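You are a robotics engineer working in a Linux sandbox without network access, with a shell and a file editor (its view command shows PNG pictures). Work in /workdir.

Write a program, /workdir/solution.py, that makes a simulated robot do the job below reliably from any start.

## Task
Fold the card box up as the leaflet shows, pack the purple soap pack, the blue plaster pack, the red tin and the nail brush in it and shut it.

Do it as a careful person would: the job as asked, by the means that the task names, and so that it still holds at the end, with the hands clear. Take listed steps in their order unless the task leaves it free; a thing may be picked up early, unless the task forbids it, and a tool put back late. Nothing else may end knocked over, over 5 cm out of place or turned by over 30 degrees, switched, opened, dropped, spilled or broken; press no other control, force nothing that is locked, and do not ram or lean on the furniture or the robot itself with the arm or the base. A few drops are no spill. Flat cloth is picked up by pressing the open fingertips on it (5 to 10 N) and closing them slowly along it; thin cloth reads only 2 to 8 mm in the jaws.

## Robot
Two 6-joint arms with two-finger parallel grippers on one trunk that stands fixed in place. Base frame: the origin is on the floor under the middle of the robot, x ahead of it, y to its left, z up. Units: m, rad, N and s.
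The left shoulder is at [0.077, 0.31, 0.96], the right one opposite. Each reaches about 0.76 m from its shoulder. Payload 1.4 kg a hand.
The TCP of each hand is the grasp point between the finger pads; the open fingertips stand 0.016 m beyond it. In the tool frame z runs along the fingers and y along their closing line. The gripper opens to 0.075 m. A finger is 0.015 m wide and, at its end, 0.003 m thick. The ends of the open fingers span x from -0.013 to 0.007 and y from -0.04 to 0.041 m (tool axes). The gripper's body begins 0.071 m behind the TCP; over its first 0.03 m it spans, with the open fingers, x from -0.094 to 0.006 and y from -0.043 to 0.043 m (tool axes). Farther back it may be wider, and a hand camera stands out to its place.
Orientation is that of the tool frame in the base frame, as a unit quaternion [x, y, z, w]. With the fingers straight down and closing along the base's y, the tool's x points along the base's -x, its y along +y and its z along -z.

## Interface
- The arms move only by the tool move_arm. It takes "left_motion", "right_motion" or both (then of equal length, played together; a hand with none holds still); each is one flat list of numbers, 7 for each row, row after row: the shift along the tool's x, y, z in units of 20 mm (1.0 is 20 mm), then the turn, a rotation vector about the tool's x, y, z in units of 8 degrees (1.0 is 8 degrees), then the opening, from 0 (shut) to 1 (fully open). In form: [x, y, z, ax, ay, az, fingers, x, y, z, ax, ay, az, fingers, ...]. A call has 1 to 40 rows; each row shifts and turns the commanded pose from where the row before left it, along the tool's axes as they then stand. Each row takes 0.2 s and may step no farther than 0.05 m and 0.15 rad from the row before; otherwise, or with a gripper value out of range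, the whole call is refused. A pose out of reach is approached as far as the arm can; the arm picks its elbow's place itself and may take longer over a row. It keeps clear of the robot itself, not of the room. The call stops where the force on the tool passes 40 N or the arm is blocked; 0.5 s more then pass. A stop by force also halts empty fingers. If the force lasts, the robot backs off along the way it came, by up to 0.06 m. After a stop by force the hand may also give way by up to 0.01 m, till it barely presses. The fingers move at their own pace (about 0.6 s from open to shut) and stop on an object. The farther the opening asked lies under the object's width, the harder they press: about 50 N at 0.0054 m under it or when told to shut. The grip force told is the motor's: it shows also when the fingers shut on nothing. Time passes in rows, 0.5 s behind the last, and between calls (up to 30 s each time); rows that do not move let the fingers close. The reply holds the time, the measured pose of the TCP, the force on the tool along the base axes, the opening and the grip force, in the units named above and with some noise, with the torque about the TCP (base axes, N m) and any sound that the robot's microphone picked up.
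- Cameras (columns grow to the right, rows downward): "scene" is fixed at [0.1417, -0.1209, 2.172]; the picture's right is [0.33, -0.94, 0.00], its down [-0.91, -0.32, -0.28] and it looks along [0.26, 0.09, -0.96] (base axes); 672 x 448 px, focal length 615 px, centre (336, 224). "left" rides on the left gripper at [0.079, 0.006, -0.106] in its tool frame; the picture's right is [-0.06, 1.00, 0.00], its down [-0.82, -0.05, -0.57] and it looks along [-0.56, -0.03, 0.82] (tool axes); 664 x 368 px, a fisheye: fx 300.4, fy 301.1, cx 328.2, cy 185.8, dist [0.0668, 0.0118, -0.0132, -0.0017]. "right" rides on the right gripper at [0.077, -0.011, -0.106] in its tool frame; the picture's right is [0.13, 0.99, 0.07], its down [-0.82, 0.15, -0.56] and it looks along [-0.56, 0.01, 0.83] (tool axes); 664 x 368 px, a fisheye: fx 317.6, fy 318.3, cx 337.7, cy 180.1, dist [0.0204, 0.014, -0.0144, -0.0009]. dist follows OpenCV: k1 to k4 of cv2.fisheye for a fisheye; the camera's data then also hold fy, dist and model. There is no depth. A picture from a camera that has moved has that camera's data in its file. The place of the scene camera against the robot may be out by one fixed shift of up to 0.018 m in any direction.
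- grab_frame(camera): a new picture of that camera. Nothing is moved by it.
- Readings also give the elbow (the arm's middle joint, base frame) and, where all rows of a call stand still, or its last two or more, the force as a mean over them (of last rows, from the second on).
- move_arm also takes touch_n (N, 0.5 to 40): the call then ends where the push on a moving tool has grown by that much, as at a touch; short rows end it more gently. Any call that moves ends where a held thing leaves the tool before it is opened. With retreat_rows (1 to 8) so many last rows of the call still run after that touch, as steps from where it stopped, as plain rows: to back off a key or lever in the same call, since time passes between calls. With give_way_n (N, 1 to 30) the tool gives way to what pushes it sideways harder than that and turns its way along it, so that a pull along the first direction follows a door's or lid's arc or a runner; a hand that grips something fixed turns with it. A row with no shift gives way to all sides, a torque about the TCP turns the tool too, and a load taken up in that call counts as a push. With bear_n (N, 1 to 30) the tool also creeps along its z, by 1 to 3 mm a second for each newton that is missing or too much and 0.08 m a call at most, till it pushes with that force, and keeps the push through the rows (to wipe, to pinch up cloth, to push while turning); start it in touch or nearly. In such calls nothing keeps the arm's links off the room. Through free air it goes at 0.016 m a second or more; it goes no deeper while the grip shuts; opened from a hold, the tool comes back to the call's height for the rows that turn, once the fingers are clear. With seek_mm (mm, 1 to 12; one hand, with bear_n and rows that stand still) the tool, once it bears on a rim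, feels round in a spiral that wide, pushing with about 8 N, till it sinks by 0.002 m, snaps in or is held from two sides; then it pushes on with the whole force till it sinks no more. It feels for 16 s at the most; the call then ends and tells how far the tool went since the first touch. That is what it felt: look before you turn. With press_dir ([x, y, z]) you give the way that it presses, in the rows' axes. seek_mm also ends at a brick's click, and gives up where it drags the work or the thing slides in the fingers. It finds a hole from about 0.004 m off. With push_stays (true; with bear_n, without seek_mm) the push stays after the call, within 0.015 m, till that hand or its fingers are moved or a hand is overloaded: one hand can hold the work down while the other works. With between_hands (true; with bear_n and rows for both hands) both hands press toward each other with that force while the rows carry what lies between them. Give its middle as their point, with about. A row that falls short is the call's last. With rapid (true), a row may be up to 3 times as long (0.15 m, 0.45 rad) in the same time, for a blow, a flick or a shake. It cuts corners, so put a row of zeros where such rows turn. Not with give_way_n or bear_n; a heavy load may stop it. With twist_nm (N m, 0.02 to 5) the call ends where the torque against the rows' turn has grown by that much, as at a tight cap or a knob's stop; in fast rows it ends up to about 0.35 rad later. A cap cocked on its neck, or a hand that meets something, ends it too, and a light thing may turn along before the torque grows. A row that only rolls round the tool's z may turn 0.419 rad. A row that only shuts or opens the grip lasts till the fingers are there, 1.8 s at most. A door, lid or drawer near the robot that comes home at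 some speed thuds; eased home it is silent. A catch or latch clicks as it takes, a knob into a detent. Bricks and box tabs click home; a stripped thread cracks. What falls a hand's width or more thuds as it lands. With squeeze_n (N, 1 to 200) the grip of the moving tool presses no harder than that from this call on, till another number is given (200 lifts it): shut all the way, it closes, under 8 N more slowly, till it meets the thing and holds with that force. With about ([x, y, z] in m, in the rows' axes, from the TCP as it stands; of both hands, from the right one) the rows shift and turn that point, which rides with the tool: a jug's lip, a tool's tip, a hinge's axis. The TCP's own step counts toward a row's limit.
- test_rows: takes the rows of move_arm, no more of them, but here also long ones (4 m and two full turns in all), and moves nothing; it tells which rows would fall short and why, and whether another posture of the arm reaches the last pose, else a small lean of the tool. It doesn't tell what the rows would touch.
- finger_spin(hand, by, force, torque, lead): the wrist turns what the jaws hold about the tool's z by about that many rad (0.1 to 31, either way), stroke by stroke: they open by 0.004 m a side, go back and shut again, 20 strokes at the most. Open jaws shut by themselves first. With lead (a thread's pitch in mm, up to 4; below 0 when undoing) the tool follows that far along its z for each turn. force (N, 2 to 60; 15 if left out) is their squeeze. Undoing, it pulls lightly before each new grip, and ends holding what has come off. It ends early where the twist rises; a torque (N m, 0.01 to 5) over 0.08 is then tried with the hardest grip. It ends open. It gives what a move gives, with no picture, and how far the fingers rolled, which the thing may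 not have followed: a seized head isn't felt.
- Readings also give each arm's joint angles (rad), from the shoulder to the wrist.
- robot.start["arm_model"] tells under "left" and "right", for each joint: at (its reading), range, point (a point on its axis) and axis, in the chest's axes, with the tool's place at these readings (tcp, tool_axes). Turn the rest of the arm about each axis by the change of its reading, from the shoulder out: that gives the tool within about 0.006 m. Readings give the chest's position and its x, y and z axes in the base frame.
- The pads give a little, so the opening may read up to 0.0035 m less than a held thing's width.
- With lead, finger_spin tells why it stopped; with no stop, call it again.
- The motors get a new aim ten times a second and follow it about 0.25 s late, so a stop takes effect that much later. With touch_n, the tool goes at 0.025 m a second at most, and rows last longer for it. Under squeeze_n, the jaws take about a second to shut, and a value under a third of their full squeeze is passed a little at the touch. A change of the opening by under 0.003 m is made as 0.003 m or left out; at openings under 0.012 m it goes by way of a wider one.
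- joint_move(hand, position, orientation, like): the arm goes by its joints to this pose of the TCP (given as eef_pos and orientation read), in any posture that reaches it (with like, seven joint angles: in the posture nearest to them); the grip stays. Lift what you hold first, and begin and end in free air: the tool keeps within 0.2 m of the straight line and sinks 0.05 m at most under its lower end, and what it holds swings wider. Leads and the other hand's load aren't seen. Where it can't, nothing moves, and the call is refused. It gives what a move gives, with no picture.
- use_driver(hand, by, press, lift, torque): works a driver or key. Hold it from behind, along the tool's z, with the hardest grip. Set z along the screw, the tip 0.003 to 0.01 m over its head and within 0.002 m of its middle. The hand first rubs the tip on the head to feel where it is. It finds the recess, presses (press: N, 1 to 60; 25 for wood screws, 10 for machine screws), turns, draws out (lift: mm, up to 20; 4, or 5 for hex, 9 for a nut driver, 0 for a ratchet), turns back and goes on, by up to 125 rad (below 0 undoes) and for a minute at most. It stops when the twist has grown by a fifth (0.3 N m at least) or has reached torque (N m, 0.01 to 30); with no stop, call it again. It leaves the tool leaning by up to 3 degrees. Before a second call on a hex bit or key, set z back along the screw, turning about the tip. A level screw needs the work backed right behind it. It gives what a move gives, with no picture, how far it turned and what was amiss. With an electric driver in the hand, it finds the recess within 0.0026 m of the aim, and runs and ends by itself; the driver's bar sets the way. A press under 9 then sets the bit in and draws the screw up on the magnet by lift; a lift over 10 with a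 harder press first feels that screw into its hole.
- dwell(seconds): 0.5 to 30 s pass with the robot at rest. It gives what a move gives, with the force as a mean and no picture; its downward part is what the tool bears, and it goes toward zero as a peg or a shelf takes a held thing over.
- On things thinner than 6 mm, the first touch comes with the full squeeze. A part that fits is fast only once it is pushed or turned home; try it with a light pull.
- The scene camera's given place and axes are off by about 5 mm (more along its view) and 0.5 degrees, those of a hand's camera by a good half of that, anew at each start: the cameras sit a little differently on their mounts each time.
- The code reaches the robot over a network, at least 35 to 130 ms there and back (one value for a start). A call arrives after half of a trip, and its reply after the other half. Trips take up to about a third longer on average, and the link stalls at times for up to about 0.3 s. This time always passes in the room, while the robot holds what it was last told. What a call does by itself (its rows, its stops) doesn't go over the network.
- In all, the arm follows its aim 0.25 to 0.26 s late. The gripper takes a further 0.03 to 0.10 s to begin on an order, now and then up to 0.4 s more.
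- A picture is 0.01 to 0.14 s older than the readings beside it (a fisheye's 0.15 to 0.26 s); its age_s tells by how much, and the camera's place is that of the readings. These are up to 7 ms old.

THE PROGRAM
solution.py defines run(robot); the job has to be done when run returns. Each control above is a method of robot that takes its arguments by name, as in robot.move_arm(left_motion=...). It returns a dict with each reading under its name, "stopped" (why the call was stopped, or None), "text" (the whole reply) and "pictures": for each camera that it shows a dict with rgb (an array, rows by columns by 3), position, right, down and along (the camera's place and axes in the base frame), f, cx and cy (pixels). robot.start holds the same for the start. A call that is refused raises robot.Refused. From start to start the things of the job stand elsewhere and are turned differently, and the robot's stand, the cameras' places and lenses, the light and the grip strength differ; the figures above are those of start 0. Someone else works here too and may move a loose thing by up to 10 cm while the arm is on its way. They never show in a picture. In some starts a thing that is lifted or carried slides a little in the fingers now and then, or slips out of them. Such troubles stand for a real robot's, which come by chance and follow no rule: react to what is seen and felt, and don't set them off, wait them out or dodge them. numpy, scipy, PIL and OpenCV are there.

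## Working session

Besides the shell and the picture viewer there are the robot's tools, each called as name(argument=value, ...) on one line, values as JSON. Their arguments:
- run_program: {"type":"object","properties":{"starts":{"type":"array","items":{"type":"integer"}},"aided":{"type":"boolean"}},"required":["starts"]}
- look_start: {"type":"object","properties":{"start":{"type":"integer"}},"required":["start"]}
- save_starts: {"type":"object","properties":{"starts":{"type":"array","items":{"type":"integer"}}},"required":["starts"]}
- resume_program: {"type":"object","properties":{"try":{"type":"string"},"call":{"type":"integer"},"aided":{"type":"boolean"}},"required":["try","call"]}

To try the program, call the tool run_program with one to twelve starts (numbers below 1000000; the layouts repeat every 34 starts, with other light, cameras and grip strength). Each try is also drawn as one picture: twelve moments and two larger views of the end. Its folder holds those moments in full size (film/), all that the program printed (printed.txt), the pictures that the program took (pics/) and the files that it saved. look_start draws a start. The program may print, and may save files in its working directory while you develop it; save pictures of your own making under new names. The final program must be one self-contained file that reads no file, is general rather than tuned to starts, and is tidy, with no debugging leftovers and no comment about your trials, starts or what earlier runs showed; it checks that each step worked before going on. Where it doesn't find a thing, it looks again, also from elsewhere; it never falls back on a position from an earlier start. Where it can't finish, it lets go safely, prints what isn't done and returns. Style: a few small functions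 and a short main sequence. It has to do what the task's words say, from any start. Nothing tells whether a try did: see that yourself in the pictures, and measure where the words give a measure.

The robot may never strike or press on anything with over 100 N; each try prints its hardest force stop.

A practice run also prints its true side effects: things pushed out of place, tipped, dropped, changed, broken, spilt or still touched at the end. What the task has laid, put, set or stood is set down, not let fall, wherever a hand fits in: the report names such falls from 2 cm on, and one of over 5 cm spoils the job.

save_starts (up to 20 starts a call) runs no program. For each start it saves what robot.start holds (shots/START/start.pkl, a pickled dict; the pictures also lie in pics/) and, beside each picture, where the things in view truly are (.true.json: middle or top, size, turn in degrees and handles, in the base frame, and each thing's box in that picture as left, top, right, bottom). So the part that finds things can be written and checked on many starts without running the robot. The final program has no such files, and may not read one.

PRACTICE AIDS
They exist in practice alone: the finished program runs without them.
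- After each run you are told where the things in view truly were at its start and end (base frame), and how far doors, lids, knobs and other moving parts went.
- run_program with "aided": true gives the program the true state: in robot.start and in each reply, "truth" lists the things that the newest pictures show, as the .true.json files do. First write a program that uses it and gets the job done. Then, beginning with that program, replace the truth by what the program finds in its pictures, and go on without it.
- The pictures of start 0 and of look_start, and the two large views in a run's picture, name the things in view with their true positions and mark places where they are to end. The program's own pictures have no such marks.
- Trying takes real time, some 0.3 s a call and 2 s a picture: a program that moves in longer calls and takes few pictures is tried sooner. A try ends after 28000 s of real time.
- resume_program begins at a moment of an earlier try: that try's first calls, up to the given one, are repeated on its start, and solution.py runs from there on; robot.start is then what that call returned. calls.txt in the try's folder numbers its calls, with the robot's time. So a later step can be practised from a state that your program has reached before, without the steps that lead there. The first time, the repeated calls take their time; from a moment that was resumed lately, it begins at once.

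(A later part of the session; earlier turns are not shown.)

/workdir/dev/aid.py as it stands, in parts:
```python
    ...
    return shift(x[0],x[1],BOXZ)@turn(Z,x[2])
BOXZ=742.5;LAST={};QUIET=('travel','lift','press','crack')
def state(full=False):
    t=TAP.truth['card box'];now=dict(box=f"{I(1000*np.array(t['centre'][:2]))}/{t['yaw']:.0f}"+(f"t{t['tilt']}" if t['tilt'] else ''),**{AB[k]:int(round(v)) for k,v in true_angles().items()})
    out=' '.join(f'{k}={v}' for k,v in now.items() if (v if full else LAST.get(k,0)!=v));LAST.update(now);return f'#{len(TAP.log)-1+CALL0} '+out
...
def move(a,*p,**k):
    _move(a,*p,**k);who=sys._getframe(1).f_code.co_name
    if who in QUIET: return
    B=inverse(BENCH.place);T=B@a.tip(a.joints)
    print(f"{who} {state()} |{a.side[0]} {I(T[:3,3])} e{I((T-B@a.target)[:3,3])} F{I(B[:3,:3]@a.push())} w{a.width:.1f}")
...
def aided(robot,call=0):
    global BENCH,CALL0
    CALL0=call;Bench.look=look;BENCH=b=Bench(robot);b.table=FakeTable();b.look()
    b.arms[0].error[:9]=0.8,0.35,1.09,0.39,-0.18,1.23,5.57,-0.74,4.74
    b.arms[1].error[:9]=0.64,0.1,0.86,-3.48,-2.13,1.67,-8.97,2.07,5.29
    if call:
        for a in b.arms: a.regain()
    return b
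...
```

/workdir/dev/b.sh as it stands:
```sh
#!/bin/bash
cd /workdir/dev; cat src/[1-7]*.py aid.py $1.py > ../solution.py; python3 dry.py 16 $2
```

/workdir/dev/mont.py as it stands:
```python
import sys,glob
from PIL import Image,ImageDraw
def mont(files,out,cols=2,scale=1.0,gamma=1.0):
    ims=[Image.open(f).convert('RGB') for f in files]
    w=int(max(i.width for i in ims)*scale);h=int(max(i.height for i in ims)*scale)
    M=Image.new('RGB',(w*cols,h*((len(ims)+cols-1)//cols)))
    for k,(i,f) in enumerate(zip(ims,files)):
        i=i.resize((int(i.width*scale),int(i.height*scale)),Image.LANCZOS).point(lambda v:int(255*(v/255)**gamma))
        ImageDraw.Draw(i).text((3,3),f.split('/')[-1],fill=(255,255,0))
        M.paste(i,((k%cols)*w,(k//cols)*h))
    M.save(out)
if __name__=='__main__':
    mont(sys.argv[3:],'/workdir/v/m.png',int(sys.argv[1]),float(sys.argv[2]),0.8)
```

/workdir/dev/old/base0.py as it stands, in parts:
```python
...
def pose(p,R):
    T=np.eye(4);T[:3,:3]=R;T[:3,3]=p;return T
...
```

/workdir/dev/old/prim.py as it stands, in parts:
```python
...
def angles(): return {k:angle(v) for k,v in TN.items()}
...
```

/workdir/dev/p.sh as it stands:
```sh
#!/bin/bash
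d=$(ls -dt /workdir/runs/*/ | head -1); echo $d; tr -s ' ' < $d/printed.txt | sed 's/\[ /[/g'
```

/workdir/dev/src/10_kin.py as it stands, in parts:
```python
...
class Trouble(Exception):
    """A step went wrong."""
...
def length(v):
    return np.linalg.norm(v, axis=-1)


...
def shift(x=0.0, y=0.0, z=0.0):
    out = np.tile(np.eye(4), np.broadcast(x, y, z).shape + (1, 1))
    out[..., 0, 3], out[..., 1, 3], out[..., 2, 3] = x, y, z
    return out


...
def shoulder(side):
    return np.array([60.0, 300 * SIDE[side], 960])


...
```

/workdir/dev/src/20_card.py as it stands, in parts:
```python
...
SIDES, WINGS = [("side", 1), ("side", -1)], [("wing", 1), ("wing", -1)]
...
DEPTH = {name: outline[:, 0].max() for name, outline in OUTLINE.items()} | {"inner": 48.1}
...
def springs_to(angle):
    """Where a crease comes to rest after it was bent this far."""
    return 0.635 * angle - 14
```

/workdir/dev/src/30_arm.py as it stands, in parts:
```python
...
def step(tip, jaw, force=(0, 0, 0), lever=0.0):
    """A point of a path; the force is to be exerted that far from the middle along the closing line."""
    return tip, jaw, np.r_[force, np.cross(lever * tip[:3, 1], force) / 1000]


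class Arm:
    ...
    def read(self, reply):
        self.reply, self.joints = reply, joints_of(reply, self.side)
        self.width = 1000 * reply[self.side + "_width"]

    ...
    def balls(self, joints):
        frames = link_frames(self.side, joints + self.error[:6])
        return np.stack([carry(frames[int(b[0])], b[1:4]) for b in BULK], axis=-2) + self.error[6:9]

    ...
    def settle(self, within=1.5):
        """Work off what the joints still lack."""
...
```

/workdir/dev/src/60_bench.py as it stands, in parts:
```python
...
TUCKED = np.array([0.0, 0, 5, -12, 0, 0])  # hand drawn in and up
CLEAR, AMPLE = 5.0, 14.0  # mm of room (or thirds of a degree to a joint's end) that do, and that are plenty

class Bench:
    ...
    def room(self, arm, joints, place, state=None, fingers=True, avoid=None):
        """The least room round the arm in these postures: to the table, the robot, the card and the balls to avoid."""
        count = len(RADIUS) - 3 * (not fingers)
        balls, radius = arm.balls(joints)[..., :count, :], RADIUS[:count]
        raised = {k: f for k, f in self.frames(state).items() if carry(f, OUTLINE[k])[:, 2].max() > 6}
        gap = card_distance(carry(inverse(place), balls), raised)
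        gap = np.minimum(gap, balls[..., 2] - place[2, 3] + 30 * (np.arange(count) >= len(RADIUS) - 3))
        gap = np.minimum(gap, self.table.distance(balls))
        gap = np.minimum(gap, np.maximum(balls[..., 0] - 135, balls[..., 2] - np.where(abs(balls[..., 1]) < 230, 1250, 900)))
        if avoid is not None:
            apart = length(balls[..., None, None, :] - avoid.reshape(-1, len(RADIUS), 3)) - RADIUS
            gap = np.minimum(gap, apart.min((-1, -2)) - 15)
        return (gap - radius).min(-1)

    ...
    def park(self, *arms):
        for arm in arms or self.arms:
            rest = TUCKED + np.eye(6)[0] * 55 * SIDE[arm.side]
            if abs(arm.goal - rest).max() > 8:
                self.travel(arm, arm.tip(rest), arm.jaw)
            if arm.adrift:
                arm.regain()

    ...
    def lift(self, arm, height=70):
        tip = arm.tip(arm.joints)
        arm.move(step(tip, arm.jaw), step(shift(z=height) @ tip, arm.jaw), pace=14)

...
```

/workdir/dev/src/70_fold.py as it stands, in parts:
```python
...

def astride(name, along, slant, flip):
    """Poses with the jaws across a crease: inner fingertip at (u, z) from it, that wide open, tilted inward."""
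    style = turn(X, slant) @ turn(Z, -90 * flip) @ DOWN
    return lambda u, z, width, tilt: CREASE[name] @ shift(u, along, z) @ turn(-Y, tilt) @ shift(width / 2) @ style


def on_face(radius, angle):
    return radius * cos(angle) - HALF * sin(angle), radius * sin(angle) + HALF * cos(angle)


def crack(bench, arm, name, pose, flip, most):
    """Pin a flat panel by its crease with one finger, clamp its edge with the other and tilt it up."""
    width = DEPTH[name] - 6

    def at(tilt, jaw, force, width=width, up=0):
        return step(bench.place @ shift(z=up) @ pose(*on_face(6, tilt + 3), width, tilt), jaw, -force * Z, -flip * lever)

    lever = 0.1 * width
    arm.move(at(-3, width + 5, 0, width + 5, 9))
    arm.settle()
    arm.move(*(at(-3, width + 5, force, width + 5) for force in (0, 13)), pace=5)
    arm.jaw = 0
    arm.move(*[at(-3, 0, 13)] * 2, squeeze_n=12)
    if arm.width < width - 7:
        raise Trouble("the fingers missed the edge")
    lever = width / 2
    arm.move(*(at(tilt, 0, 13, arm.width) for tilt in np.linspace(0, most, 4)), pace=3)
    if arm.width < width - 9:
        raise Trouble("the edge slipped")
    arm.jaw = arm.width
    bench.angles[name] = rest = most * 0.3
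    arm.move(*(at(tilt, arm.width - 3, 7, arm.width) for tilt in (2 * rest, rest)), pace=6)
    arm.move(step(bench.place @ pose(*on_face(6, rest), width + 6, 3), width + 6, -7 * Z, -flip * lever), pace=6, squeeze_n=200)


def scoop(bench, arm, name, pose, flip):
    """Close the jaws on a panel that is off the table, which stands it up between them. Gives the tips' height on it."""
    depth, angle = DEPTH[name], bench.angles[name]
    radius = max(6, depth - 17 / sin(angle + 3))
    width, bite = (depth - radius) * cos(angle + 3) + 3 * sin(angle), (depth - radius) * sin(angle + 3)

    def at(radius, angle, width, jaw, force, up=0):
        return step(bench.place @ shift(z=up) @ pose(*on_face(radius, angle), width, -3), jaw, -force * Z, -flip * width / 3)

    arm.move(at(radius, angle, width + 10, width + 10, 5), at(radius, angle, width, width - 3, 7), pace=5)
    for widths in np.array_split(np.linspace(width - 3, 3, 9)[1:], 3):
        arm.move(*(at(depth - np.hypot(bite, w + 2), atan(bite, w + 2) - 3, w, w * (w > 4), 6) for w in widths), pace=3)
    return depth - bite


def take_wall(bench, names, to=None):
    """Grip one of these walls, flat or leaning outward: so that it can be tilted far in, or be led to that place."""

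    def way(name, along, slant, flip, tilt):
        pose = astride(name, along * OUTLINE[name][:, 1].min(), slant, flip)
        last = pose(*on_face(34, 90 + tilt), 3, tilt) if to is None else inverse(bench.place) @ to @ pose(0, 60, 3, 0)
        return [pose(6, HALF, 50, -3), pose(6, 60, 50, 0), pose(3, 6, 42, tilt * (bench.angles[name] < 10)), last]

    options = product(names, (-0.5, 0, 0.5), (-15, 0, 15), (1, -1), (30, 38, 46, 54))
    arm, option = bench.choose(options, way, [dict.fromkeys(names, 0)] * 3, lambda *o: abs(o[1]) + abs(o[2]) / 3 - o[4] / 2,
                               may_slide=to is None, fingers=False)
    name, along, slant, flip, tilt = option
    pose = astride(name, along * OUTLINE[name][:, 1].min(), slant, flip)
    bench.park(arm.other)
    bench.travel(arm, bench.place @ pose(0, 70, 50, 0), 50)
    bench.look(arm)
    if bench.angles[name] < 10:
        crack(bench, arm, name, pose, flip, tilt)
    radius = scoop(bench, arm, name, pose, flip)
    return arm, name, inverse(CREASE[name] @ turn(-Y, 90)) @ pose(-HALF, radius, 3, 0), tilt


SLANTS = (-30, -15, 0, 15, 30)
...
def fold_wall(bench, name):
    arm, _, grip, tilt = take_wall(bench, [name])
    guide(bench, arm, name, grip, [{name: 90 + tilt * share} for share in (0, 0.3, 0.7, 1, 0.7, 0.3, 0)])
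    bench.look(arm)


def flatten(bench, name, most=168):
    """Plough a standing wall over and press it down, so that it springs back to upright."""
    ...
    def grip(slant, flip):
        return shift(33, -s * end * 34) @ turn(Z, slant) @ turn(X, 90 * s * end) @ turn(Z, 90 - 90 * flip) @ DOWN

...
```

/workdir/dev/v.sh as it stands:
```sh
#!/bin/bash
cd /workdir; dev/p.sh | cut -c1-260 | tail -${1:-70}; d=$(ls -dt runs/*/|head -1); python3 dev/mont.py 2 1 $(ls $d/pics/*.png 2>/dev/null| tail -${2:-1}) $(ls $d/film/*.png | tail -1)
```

```bash
cd /workdir/dev; python3 - <<'EOF'
s=open('src/60_bench.py').read()
s=s.replace("        gap = np.minimum(gap, np.maximum(balls[..., 0] - 135, balls[..., 2] - np.where(abs(balls[..., 1]) < 230, 1250, 900)))\n","""        gap = np.minimum(gap, length(np.maximum(balls - PLATE, 0)))
        gap = np.minimum(gap, length((balls - shoulder(arm.side))[..., :2]) - 70 + np.maximum(balls[..., 2] - 1060, 0))
""").replace("CLEAR, AMPLE =","PLATE = (180, np.inf, 895)  # front and top of what the arms stand on\nCLEAR, AMPLE =")
open('src/60_bench.py','w').write(s)
s=open('src/70_fold.py').read()
a=s.index('def crack');b=s.index('def scoop')
s=s[:a]+'''def crack(bench, arm, name, pose, flip, most):
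    """Pin a flat panel by its crease with one finger, clamp its edge with the other and rock it till it stays up a little."""
    angle, span = max(bench.angles[name], 0), DEPTH[name] - PIN

    def at(tilt, width, jaw, force, up=0):
        lever = -flip * width * (0.5 if tilt + angle > -1 else 0.1)
        return step(bench.place @ shift(z=up) @ pose(*on_face(PIN, angle + tilt + 3), width, tilt), jaw, -force * Z, lever)

    def check():
        if arm.width < span - 9:
            raise Trouble("the fingers lost the card's edge")

    arm.move(at(-3, span + 5, span + 5, 0, 9 + angle))
    arm.settle()
    arm.move(at(-3, span + 5, span + 5, 0), at(-3, span + 5, span + 5, 13), pace=5)
    while angle < 15:
        arm.grip(0, 12)
        check()
        arm.move(*(at(tilt, arm.width, 0, 13) for tilt in np.linspace(0, most, 4)), pace=3)
        check()
        rest, arm.jaw = springs_to(angle + most + 3) + 2, arm.width
        arm.move(at(rest - angle + 2, arm.width, arm.width - 3, 8), pace=6)
        opened, angle = at(rest - angle, span + 5, span + 5, 7), rest
        arm.move(opened, at(-3, span + 5, span + 5, 13 if angle < 15 else 7), pace=6, squeeze_n=200)
    bench.angles[name] = angle


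'''+s[b:]
s=s.replace("def astride","PIN = 5  # how far from the crease the inner finger pins a panel\n\n\ndef astride",1).replace("max(6, depth - 17","max(PIN, depth - 17")
s=s.replace("(-0.5, 0, 0.5), (-15, 0, 15), (1, -1)","(-0.5, 0, 0.5), SLANTS, (1, -1)").replace("abs(o[2]) / 3","abs(o[2]) / 30")
open('src/70_fold.py','w').write(s)
EOF
sed -i "s/QUIET=('travel','lift','press','crack')/QUIET=('travel','lift','press')/" aid.py
cat > e1.py <<'EOF'
DRY={SIDES[0]:74}
def main(robot):
    b=aided(robot,25)
    fold_wall(b,SIDES[1]);print('==',state(True))
    if b.angles[SIDES[1]]>35: flatten(b,SIDES[1],148);print('==',state(True))
    for e in (*WINGS,'flap'):
        try: fold_wall(b,e);print('==',state(True))
        except Trouble as t:
            print(t)
            for a in b.arms: a.grip(50);b.lift(a)
    b.park()
EOF
./b.sh e1
```

```text
dry ok 1
```

resume_program(try="030_start16", call=25, aided=true)

```text
start 16: the program ran to its end; ended at 101 s after 9 calls; force stops 0; side effects: cw kit left side is still touched; picture: runs/034_start16/film.png
truly, at the start (base frame, m): card box middle [0.412, -0.129, 0.742], turned 1.0 degrees; purple soap pack middle [0.484, 0.269, 0.752], turned 66.0 degrees; card box inside top [0.412, -0.127, 0.744], turned 1.0 degrees; blue plaster pack middle [0.373, -0.433, 0.75], turned -16.0 degrees; red tin middle [0.596, 0.329, 0.75], turned -70.0 degrees; nail brush middle [0.553, -0.408, 0.752], turned 9.0 degrees; card box lid flap middle [0.408, 0.178, 0.742], turned to 0.0 degrees (shut 90.0, open 0.0); card box inner wall middle [0.414, -0.294, 0.742], turned to -0.0 degrees (shut 90.0, open 0.0); card box left front ear middle [0.291, -0.238, 0.742], turned to -0.0 degrees (shut 90.0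, open 0.0); card box wall top middle [0.414, -0.265, 0.742], turned to -0.0 degrees (shut 90.0, open 0.0); card box left lid wing middle [0.297, 0.082, 0.742], turned to 0.0 degrees (shut 90.0, open 0.0); card box front wall middle [0.413, -0.236, 0.742], turned to -0.0 degrees (shut 90.0, open 0.0); card box lid middle [0.409, 0.08, 0.742], turned to 0.0 degrees (shut 90.0, open 0.0)
truly, at the end (base frame, m): card box middle [0.406, -0.073, 0.742], turned -12.0 degrees; purple soap pack middle [0.489, 0.284, 0.752], turned 80.0 degrees; card box inside top [0.406, -0.072, 0.744], turned -12.0 degrees; blue plaster pack middle [0.373, -0.433, 0.75], turned -16.0 degrees; red tin middle [0.596, 0.329, 0.75], turned -70.0 degrees; nail brush middle [0.553, -0.408, 0.752], turned 9.0 degrees; card box left side middle [0.286, -0.048, 0.742], turned to -0.0 degrees (shut 90.0, open 0.0); card box left front ear middle [0.264, -0.153, 0.743], turned to 0.3 degrees (shut 90.0, open 0.0); card box left back ear middle [0.309, 0.057, 0.743], turned to 0.0 degrees (shut 90.0, open 0.0); card box front wall middle [0.383, -0.178, 0.743], turned to 0.0 degrees (shut 90.0, open 0.0); card box back wall middle [0.428, 0.032, 0.743], turned to 0.0 degrees (shut 90.0, open 0.0); card box wall top middle [0.377, -0.206, 0.743], turned to 0.0 degrees (shut 90.0, open 0.0); card box inner wall middle [0.371, -0.234, 0.743], turned to 0.0 degrees (shut 90.0, open 0.0); card box right side middle [0.507, -0.095, 0.767], turned to 73.8 degrees (shut 90.0, open 0.0); card box left lid wing middle [0.341, 0.158, 0.743], turned to 0.1 degrees (shut 90.0, open 0.0); card box right back ear middle [0.53, 0.009, 0.767], turned to -1.1 degrees (shut 90.0, open 0.0)
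truly, parts that move: card box lid flap turns from 90 (shut) to 0 (open) degrees: 0 at the start, 0 to 0 on the way, 0 at the end; card box inner wall turns from 90 (shut) to 0 (open) degrees: -0 at the start, -0 to -0 on the way, 0 at the end; card box left front ear turns from 90 (shut) to 0 (open) degrees: -0 at the start, -0 to 0.3 on the way, 0.3 at the end; card box wall top turns from 90 (shut) to 0 (open) degrees: -0 at the start, -0 to -0 on the way, 0 at the end; card box left lid wing turns from 90 (shut) to 0 (open) degrees: 0 at the start, 0 to 0.1 on the way, 0.1 at the end; card box front wall turns from 90 (shut) to 0 (open) degrees: -0 at the start, -0 to -0 on the way, 0 at the end; card box lid turns from 90 (shut) to 0 (open) degrees: 0 at the start, 0 to 0 on the way, -0 at the end; card box right side turns from 90 (shut) to 0 (open) degrees: 74 at the start, 73.8 to 74 on the way, 73.8 at the end
```

```bash
cd /workdir; dev/v.sh 100
```

```text
/workdir/runs/034_start16/
CHOSE take_wall right (('side', -1), 0, -30, 1, 54)
crack #30 box=410,-74/-12 rs=74 rbe=-1 rfe=-1 |r -129,-4,7 e-2,-4,-2 F0,1,-2 w49.9
crack #32 |r -125,-3,3 e2,-3,3 F0,2,-16 w49.6
crack #34 box=406,-73/-12 |r -105,-3,3 e6,-3,-20 F0,-1,-8 w0.0
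 File "solution.py", line 692, in run
 File "solution.py", line 701, in main
 File "solution.py", line 552, in fold_wall
 File "solution.py", line 535, in take_wall
 File "solution.py", line 495, in crack
 File "solution.py", line 486, in check
<run_path>.Trouble: the fingers lost the card's edge
END #34 box=406,-73/-12 rs=74 rbe=-1 rfe=-1
 
```

```bash
cd /workdir/dev; sed -i 's/(-0.5, 0, 0.5), SLANTS, (1, -1)/(-0.5, 0, 0.5), (0,), (1, -1)/' src/70_fold.py; ./b.sh e1
```

```text
dry ok 1
```

resume_program(try="030_start16", call=25, aided=true)

```text
start 16: the program ran to its end; ended at 217 s after 52 calls; force stops 0; side effects: none; picture: runs/035_start16/film.png
truly, at the start (base frame, m): card box middle [0.412, -0.129, 0.742], turned 1.0 degrees; purple soap pack middle [0.484, 0.269, 0.752], turned 66.0 degrees; card box inside top [0.412, -0.127, 0.744], turned 1.0 degrees; blue plaster pack middle [0.373, -0.433, 0.75], turned -16.0 degrees; red tin middle [0.596, 0.329, 0.75], turned -70.0 degrees; nail brush middle [0.553, -0.408, 0.752], turned 9.0 degrees; card box lid flap middle [0.408, 0.178, 0.742], turned to 0.0 degrees (shut 90.0, open 0.0); card box inner wall middle [0.414, -0.294, 0.742], turned to -0.0 degrees (shut 90.0, open 0.0); card box left front ear middle [0.291, -0.238, 0.742], turned to -0.0 degrees (shut 90.0, open 0.0); card box wall top middle [0.414, -0.265, 0.742], turned to -0.0 degrees (shut 90.0, open 0.0); card box left lid wing middle [0.297, 0.082, 0.742], turned to 0.0 degrees (shut 90.0, open 0.0); card box front wall middle [0.413, -0.236, 0.742], turned to -0.0 degrees (shut 90.0, open 0.0); card box lid middle [0.409, 0.08, 0.742], turned to 0.0 degrees (shut 90.0, open 0.0)
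truly, at the end (base frame, m): card box middle [0.429, -0.079, 0.743], turned -5.0 degrees; purple soap pack middle [0.489, 0.285, 0.752], turned 79.0 degrees; card box inside top [0.429, -0.078, 0.744], turned -5.0 degrees; blue plaster pack middle [0.373, -0.433, 0.75], turned -16.0 degrees; red tin middle [0.596, 0.329, 0.75], turned -70.0 degrees; nail brush middle [0.553, -0.408, 0.752], turned 9.0 degrees; card box left side middle [0.324, -0.071, 0.767], turned to 69.4 degrees (shut 90.0, open 0.0); card box left back ear middle [0.333, 0.036, 0.766], turned to 0.0 degrees (shut 90.0, open 0.0); card box left front ear middle [0.315, -0.178, 0.766], turned to 0.0 degrees (shut 90.0, open 0.0); card box back wall middle [0.438, 0.028, 0.743], turned to 0.0 degrees (shut 90.0, open 0.0); card box front wall middle [0.42, -0.186, 0.743], turned to 0.0 degrees (shut 90.0, open 0.0); card box wall top middle [0.418, -0.215, 0.743], turned to 0.0 degrees (shut 90.0, open 0.0); card box right side middle [0.533, -0.088, 0.767], turned to 73.2 degrees (shut 90.0, open 0.0); card box left lid wing middle [0.336, 0.142, 0.743], turned to 0.1 degrees (shut 90.0, open 0.0); card box inner wall middle [0.416, -0.243, 0.743], turned to -0.0 degrees (shut 90.0, open 0.0); card box right back ear middle [0.542, 0.018, 0.767], turned to -1.1 degrees (shut 90.0, open 0.0)
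truly, parts that move: card box lid flap turns from 90 (shut) to 0 (open) degrees: 0 at the start, 0 to 0 on the way, 0 at the end; card box inner wall turns from 90 (shut) to 0 (open) degrees: -0 at the start, -0 to -0 on the way, -0 at the end; card box left front ear turns from 90 (shut) to 0 (open) degrees: -0 at the start, -0 to -0 on the way, 0 at the end; card box wall top turns from 90 (shut) to 0 (open) degrees: -0 at the start, -0 to -0 on the way, 0 at the end; card box left lid wing turns from 90 (shut) to 0 (open) degrees: 0 at the start, 0 to 0.1 on the way, 0.1 at the end; card box front wall turns from 90 (shut) to 0 (open) degrees: -0 at the start, -0 to -0 on the way, 0 at the end; card box lid turns from 90 (shut) to 0 (open) degrees: 0 at the start, 0 to 0 on the way, -0 at the end; card box right side turns from 90 (shut) to 0 (open) degrees: 74 at the start, 73.2 to 74 on the way, 73.2 at the end
```

```bash
cd /workdir; dev/v.sh 100
```

```text
/workdir/runs/035_start16/
CHOSE take_wall right (('side', -1), 0, 0, 1, 30)
crack #30 box=410,-74/-12 rs=74 rbe=-1 rfe=-1 |r -127,-2,8 e1,-2,-1 F0,1,2 w49.9
crack #32 |r -128,0,1 e-1,0,1 F0,0,-14 w49.9
crack #34 box=408,-74/-12 ls=32 |r -122,-1,15 e-3,-1,0 F2,1,-7 w44.6
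crack #35 ls=15 |r -127,0,8 e-4,0,1 F0,0,-8 w44.6
crack #36 box=410,-74/-12 ls=6 |r -131,0,2 e-4,0,1 F-1,0,-14 w51.2
crack #38 box=409,-74/-12 ls=36 |r -121,0,15 e-3,0,0 F3,1,-7 w44.3
crack #39 ls=15 |r -127,0,7 e-4,0,1 F0,0,-7 w43.7
crack #40 box=412,-75/-12 ls=6 |r -130,0,1 e-3,0,0 F-1,0,-13 w51.5
crack #42 box=411,-74/-12 ls=36 |r -120,0,15 e-2,0,-1 F3,2,-6 w43.4
crack #43 ls=11 |r -126,0,7 e-3,0,1 F0,0,-8 w42.5
crack #44 box=415,-74/-12 ls=9 |r -127,0,3 e-1,0,1 F0,0,-7 w50.8
scoop #45 box=412,-75/-12 ls=8 |r -124,0,2 e-1,0,0 F0,0,-8 w41.8
scoop #46 box=415,-75/-12 ls=15 |r -128,1,7 e-3,1,-1 F0,0,-6 w28.5
scoop #47 box=417,-76/-13 ls=26 |r -127,1,17 e-5,1,-5 F1,-1,-6 w15.8
scoop #48 box=424,-79/-13 ls=48 |r -113,-1,32 e-5,-1,0 F1,-1,-9 w7.1
guide #49 box=430,-79/-13 ls=68 |r -95,3,41 e1,3,7 F0,0,-7 w4.3
guide #50 box=444,-81/-12 rs=73 ls=44 |r -97,-2,72 e-1,-2,-2 F0,0,1 w39.7
== #50 box=444,-81/-12 rs=73 rbe=-1 rfe=-1 ls=44
CHOSE flatten left (-25, -20, 40, 0)
CHOSE hold right (7, 35, 25, 0)
flatten #55 box=445,-80/-12 |l -164,28,16 e-4,3,-3 F0,0,1 w0.0
flatten #56 ls=68 |l -135,27,29 e-5,2,-5 F3,0,-1 w0.0
flatten #57 ls=96 |l -111,27,33 e-4,2,-5 F3,0,-1 w0.0
flatten #58 ls=123 |l -88,27,25 e-3,2,-8 F2,0,1 w0.0
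flatten #59 ls=131 |l -90,28,15 e-20,3,-8 F6,0,-3 w0.0
flatten #60 ls=69 |l -118,26,85 e1,1,-2 F0,0,0 w0.0
== #63 box=445,-80/-12 rs=73 rbe=-1 rfe=-1 ls=69
CHOSE take_wall left (('side', -1), 0, 0, -1, 54)
scoop #66 box=442,-80/-12 ls=72 |l -110,4,35 e1,4,3 F0,-1,-9 w6.2
scoop #67 ls=73 |l -110,5,34 e1,5,3 F0,-1,-9 w6.2
scoop #68 box=439,-80/-12 ls=86 |l -105,3,36 e4,3,4 F0,0,-10 w2.2
scoop #69 |l -104,3,36 e4,3,4 F0,0,-10 w2.2
slide #70 box=432,-79/-6 ls=89 |l -111,-10,37 e4,7,2 F-1,-1,-3 w2.2
guide #71 box=432,-79/-5 |l -92,6,37 e5,6,2 F-1,-1,-3 w2.2
guide #72 box=433,-79/-5 ls=69 |l -98,2,71 e-1,2,-4 F0,0,3 w40.0
CHOSE take_wall left (('side', -1), 0, 0, -1, 54)
 >> stopped in row 12 (left hand): the held thing left the tool; the commanded pose is now the measured one
stopped in row 12 (left hand): the held thing left the tool; the commanded pose is now the measured one
ile "solution.py", line 512, in scoop
 File "solution.py", line 666, in move
 File "solution.py", line 308, in move
 File "solution.py", line 296, in send
 File "solution.py", line 275, in note
<run_path>.Trouble: stopped in row 12 (left hand): the held thing left the tool; the commanded pose is now the
 File "solution.py", line 692, in run
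 File "solution.py", line 707, in main
 File "solution.py", line 439, in lift
 File "solution.py", line 666, in move
 File "solution.py", line 305, in move
 File "solution.py", line 259, in aim_for
<run_path>.Trouble: out of the right hand's reach
END #77 box=429,-79/-5 rs=73 rbe=-1 rfe=-1 ls=69
 
```

```bash
cd /workdir; ls; ls dev dev/src; wc -l dev/src/* dev/*.py
```

```text
dev
pics
runs
shots
solution.py
start0
v
dev:
aid.py
b.sh
cal0.py
cal1.py
cal16.py
cal2.py
cam0.py
dry.py
e1.py
e2.py
fit0.py
lay.py
mont.py
old
p.sh
self2.py
self3.py
src
v.sh

dev/src:
10_kin.py
20_card.py
30_arm.py
60_bench.py
70_fold.py
  133 dev/src/10_kin.py
   66 dev/src/20_card.py
  134 dev/src/30_arm.py
  125 dev/src/60_bench.py
  172 dev/src/70_fold.py
   67 dev/aid.py
   16 dev/cal0.py
   25 dev/cal1.py
    1 dev/cal16.py
   13 dev/cal2.py
   11 dev/cam0.py
   33 dev/dry.py
   11 dev/e1.py
   11 dev/e2.py
   53 dev/fit0.py
   14 dev/lay.py
   13 dev/mont.py
   14 dev/self2.py
   10 dev/self3.py
  922 total
```

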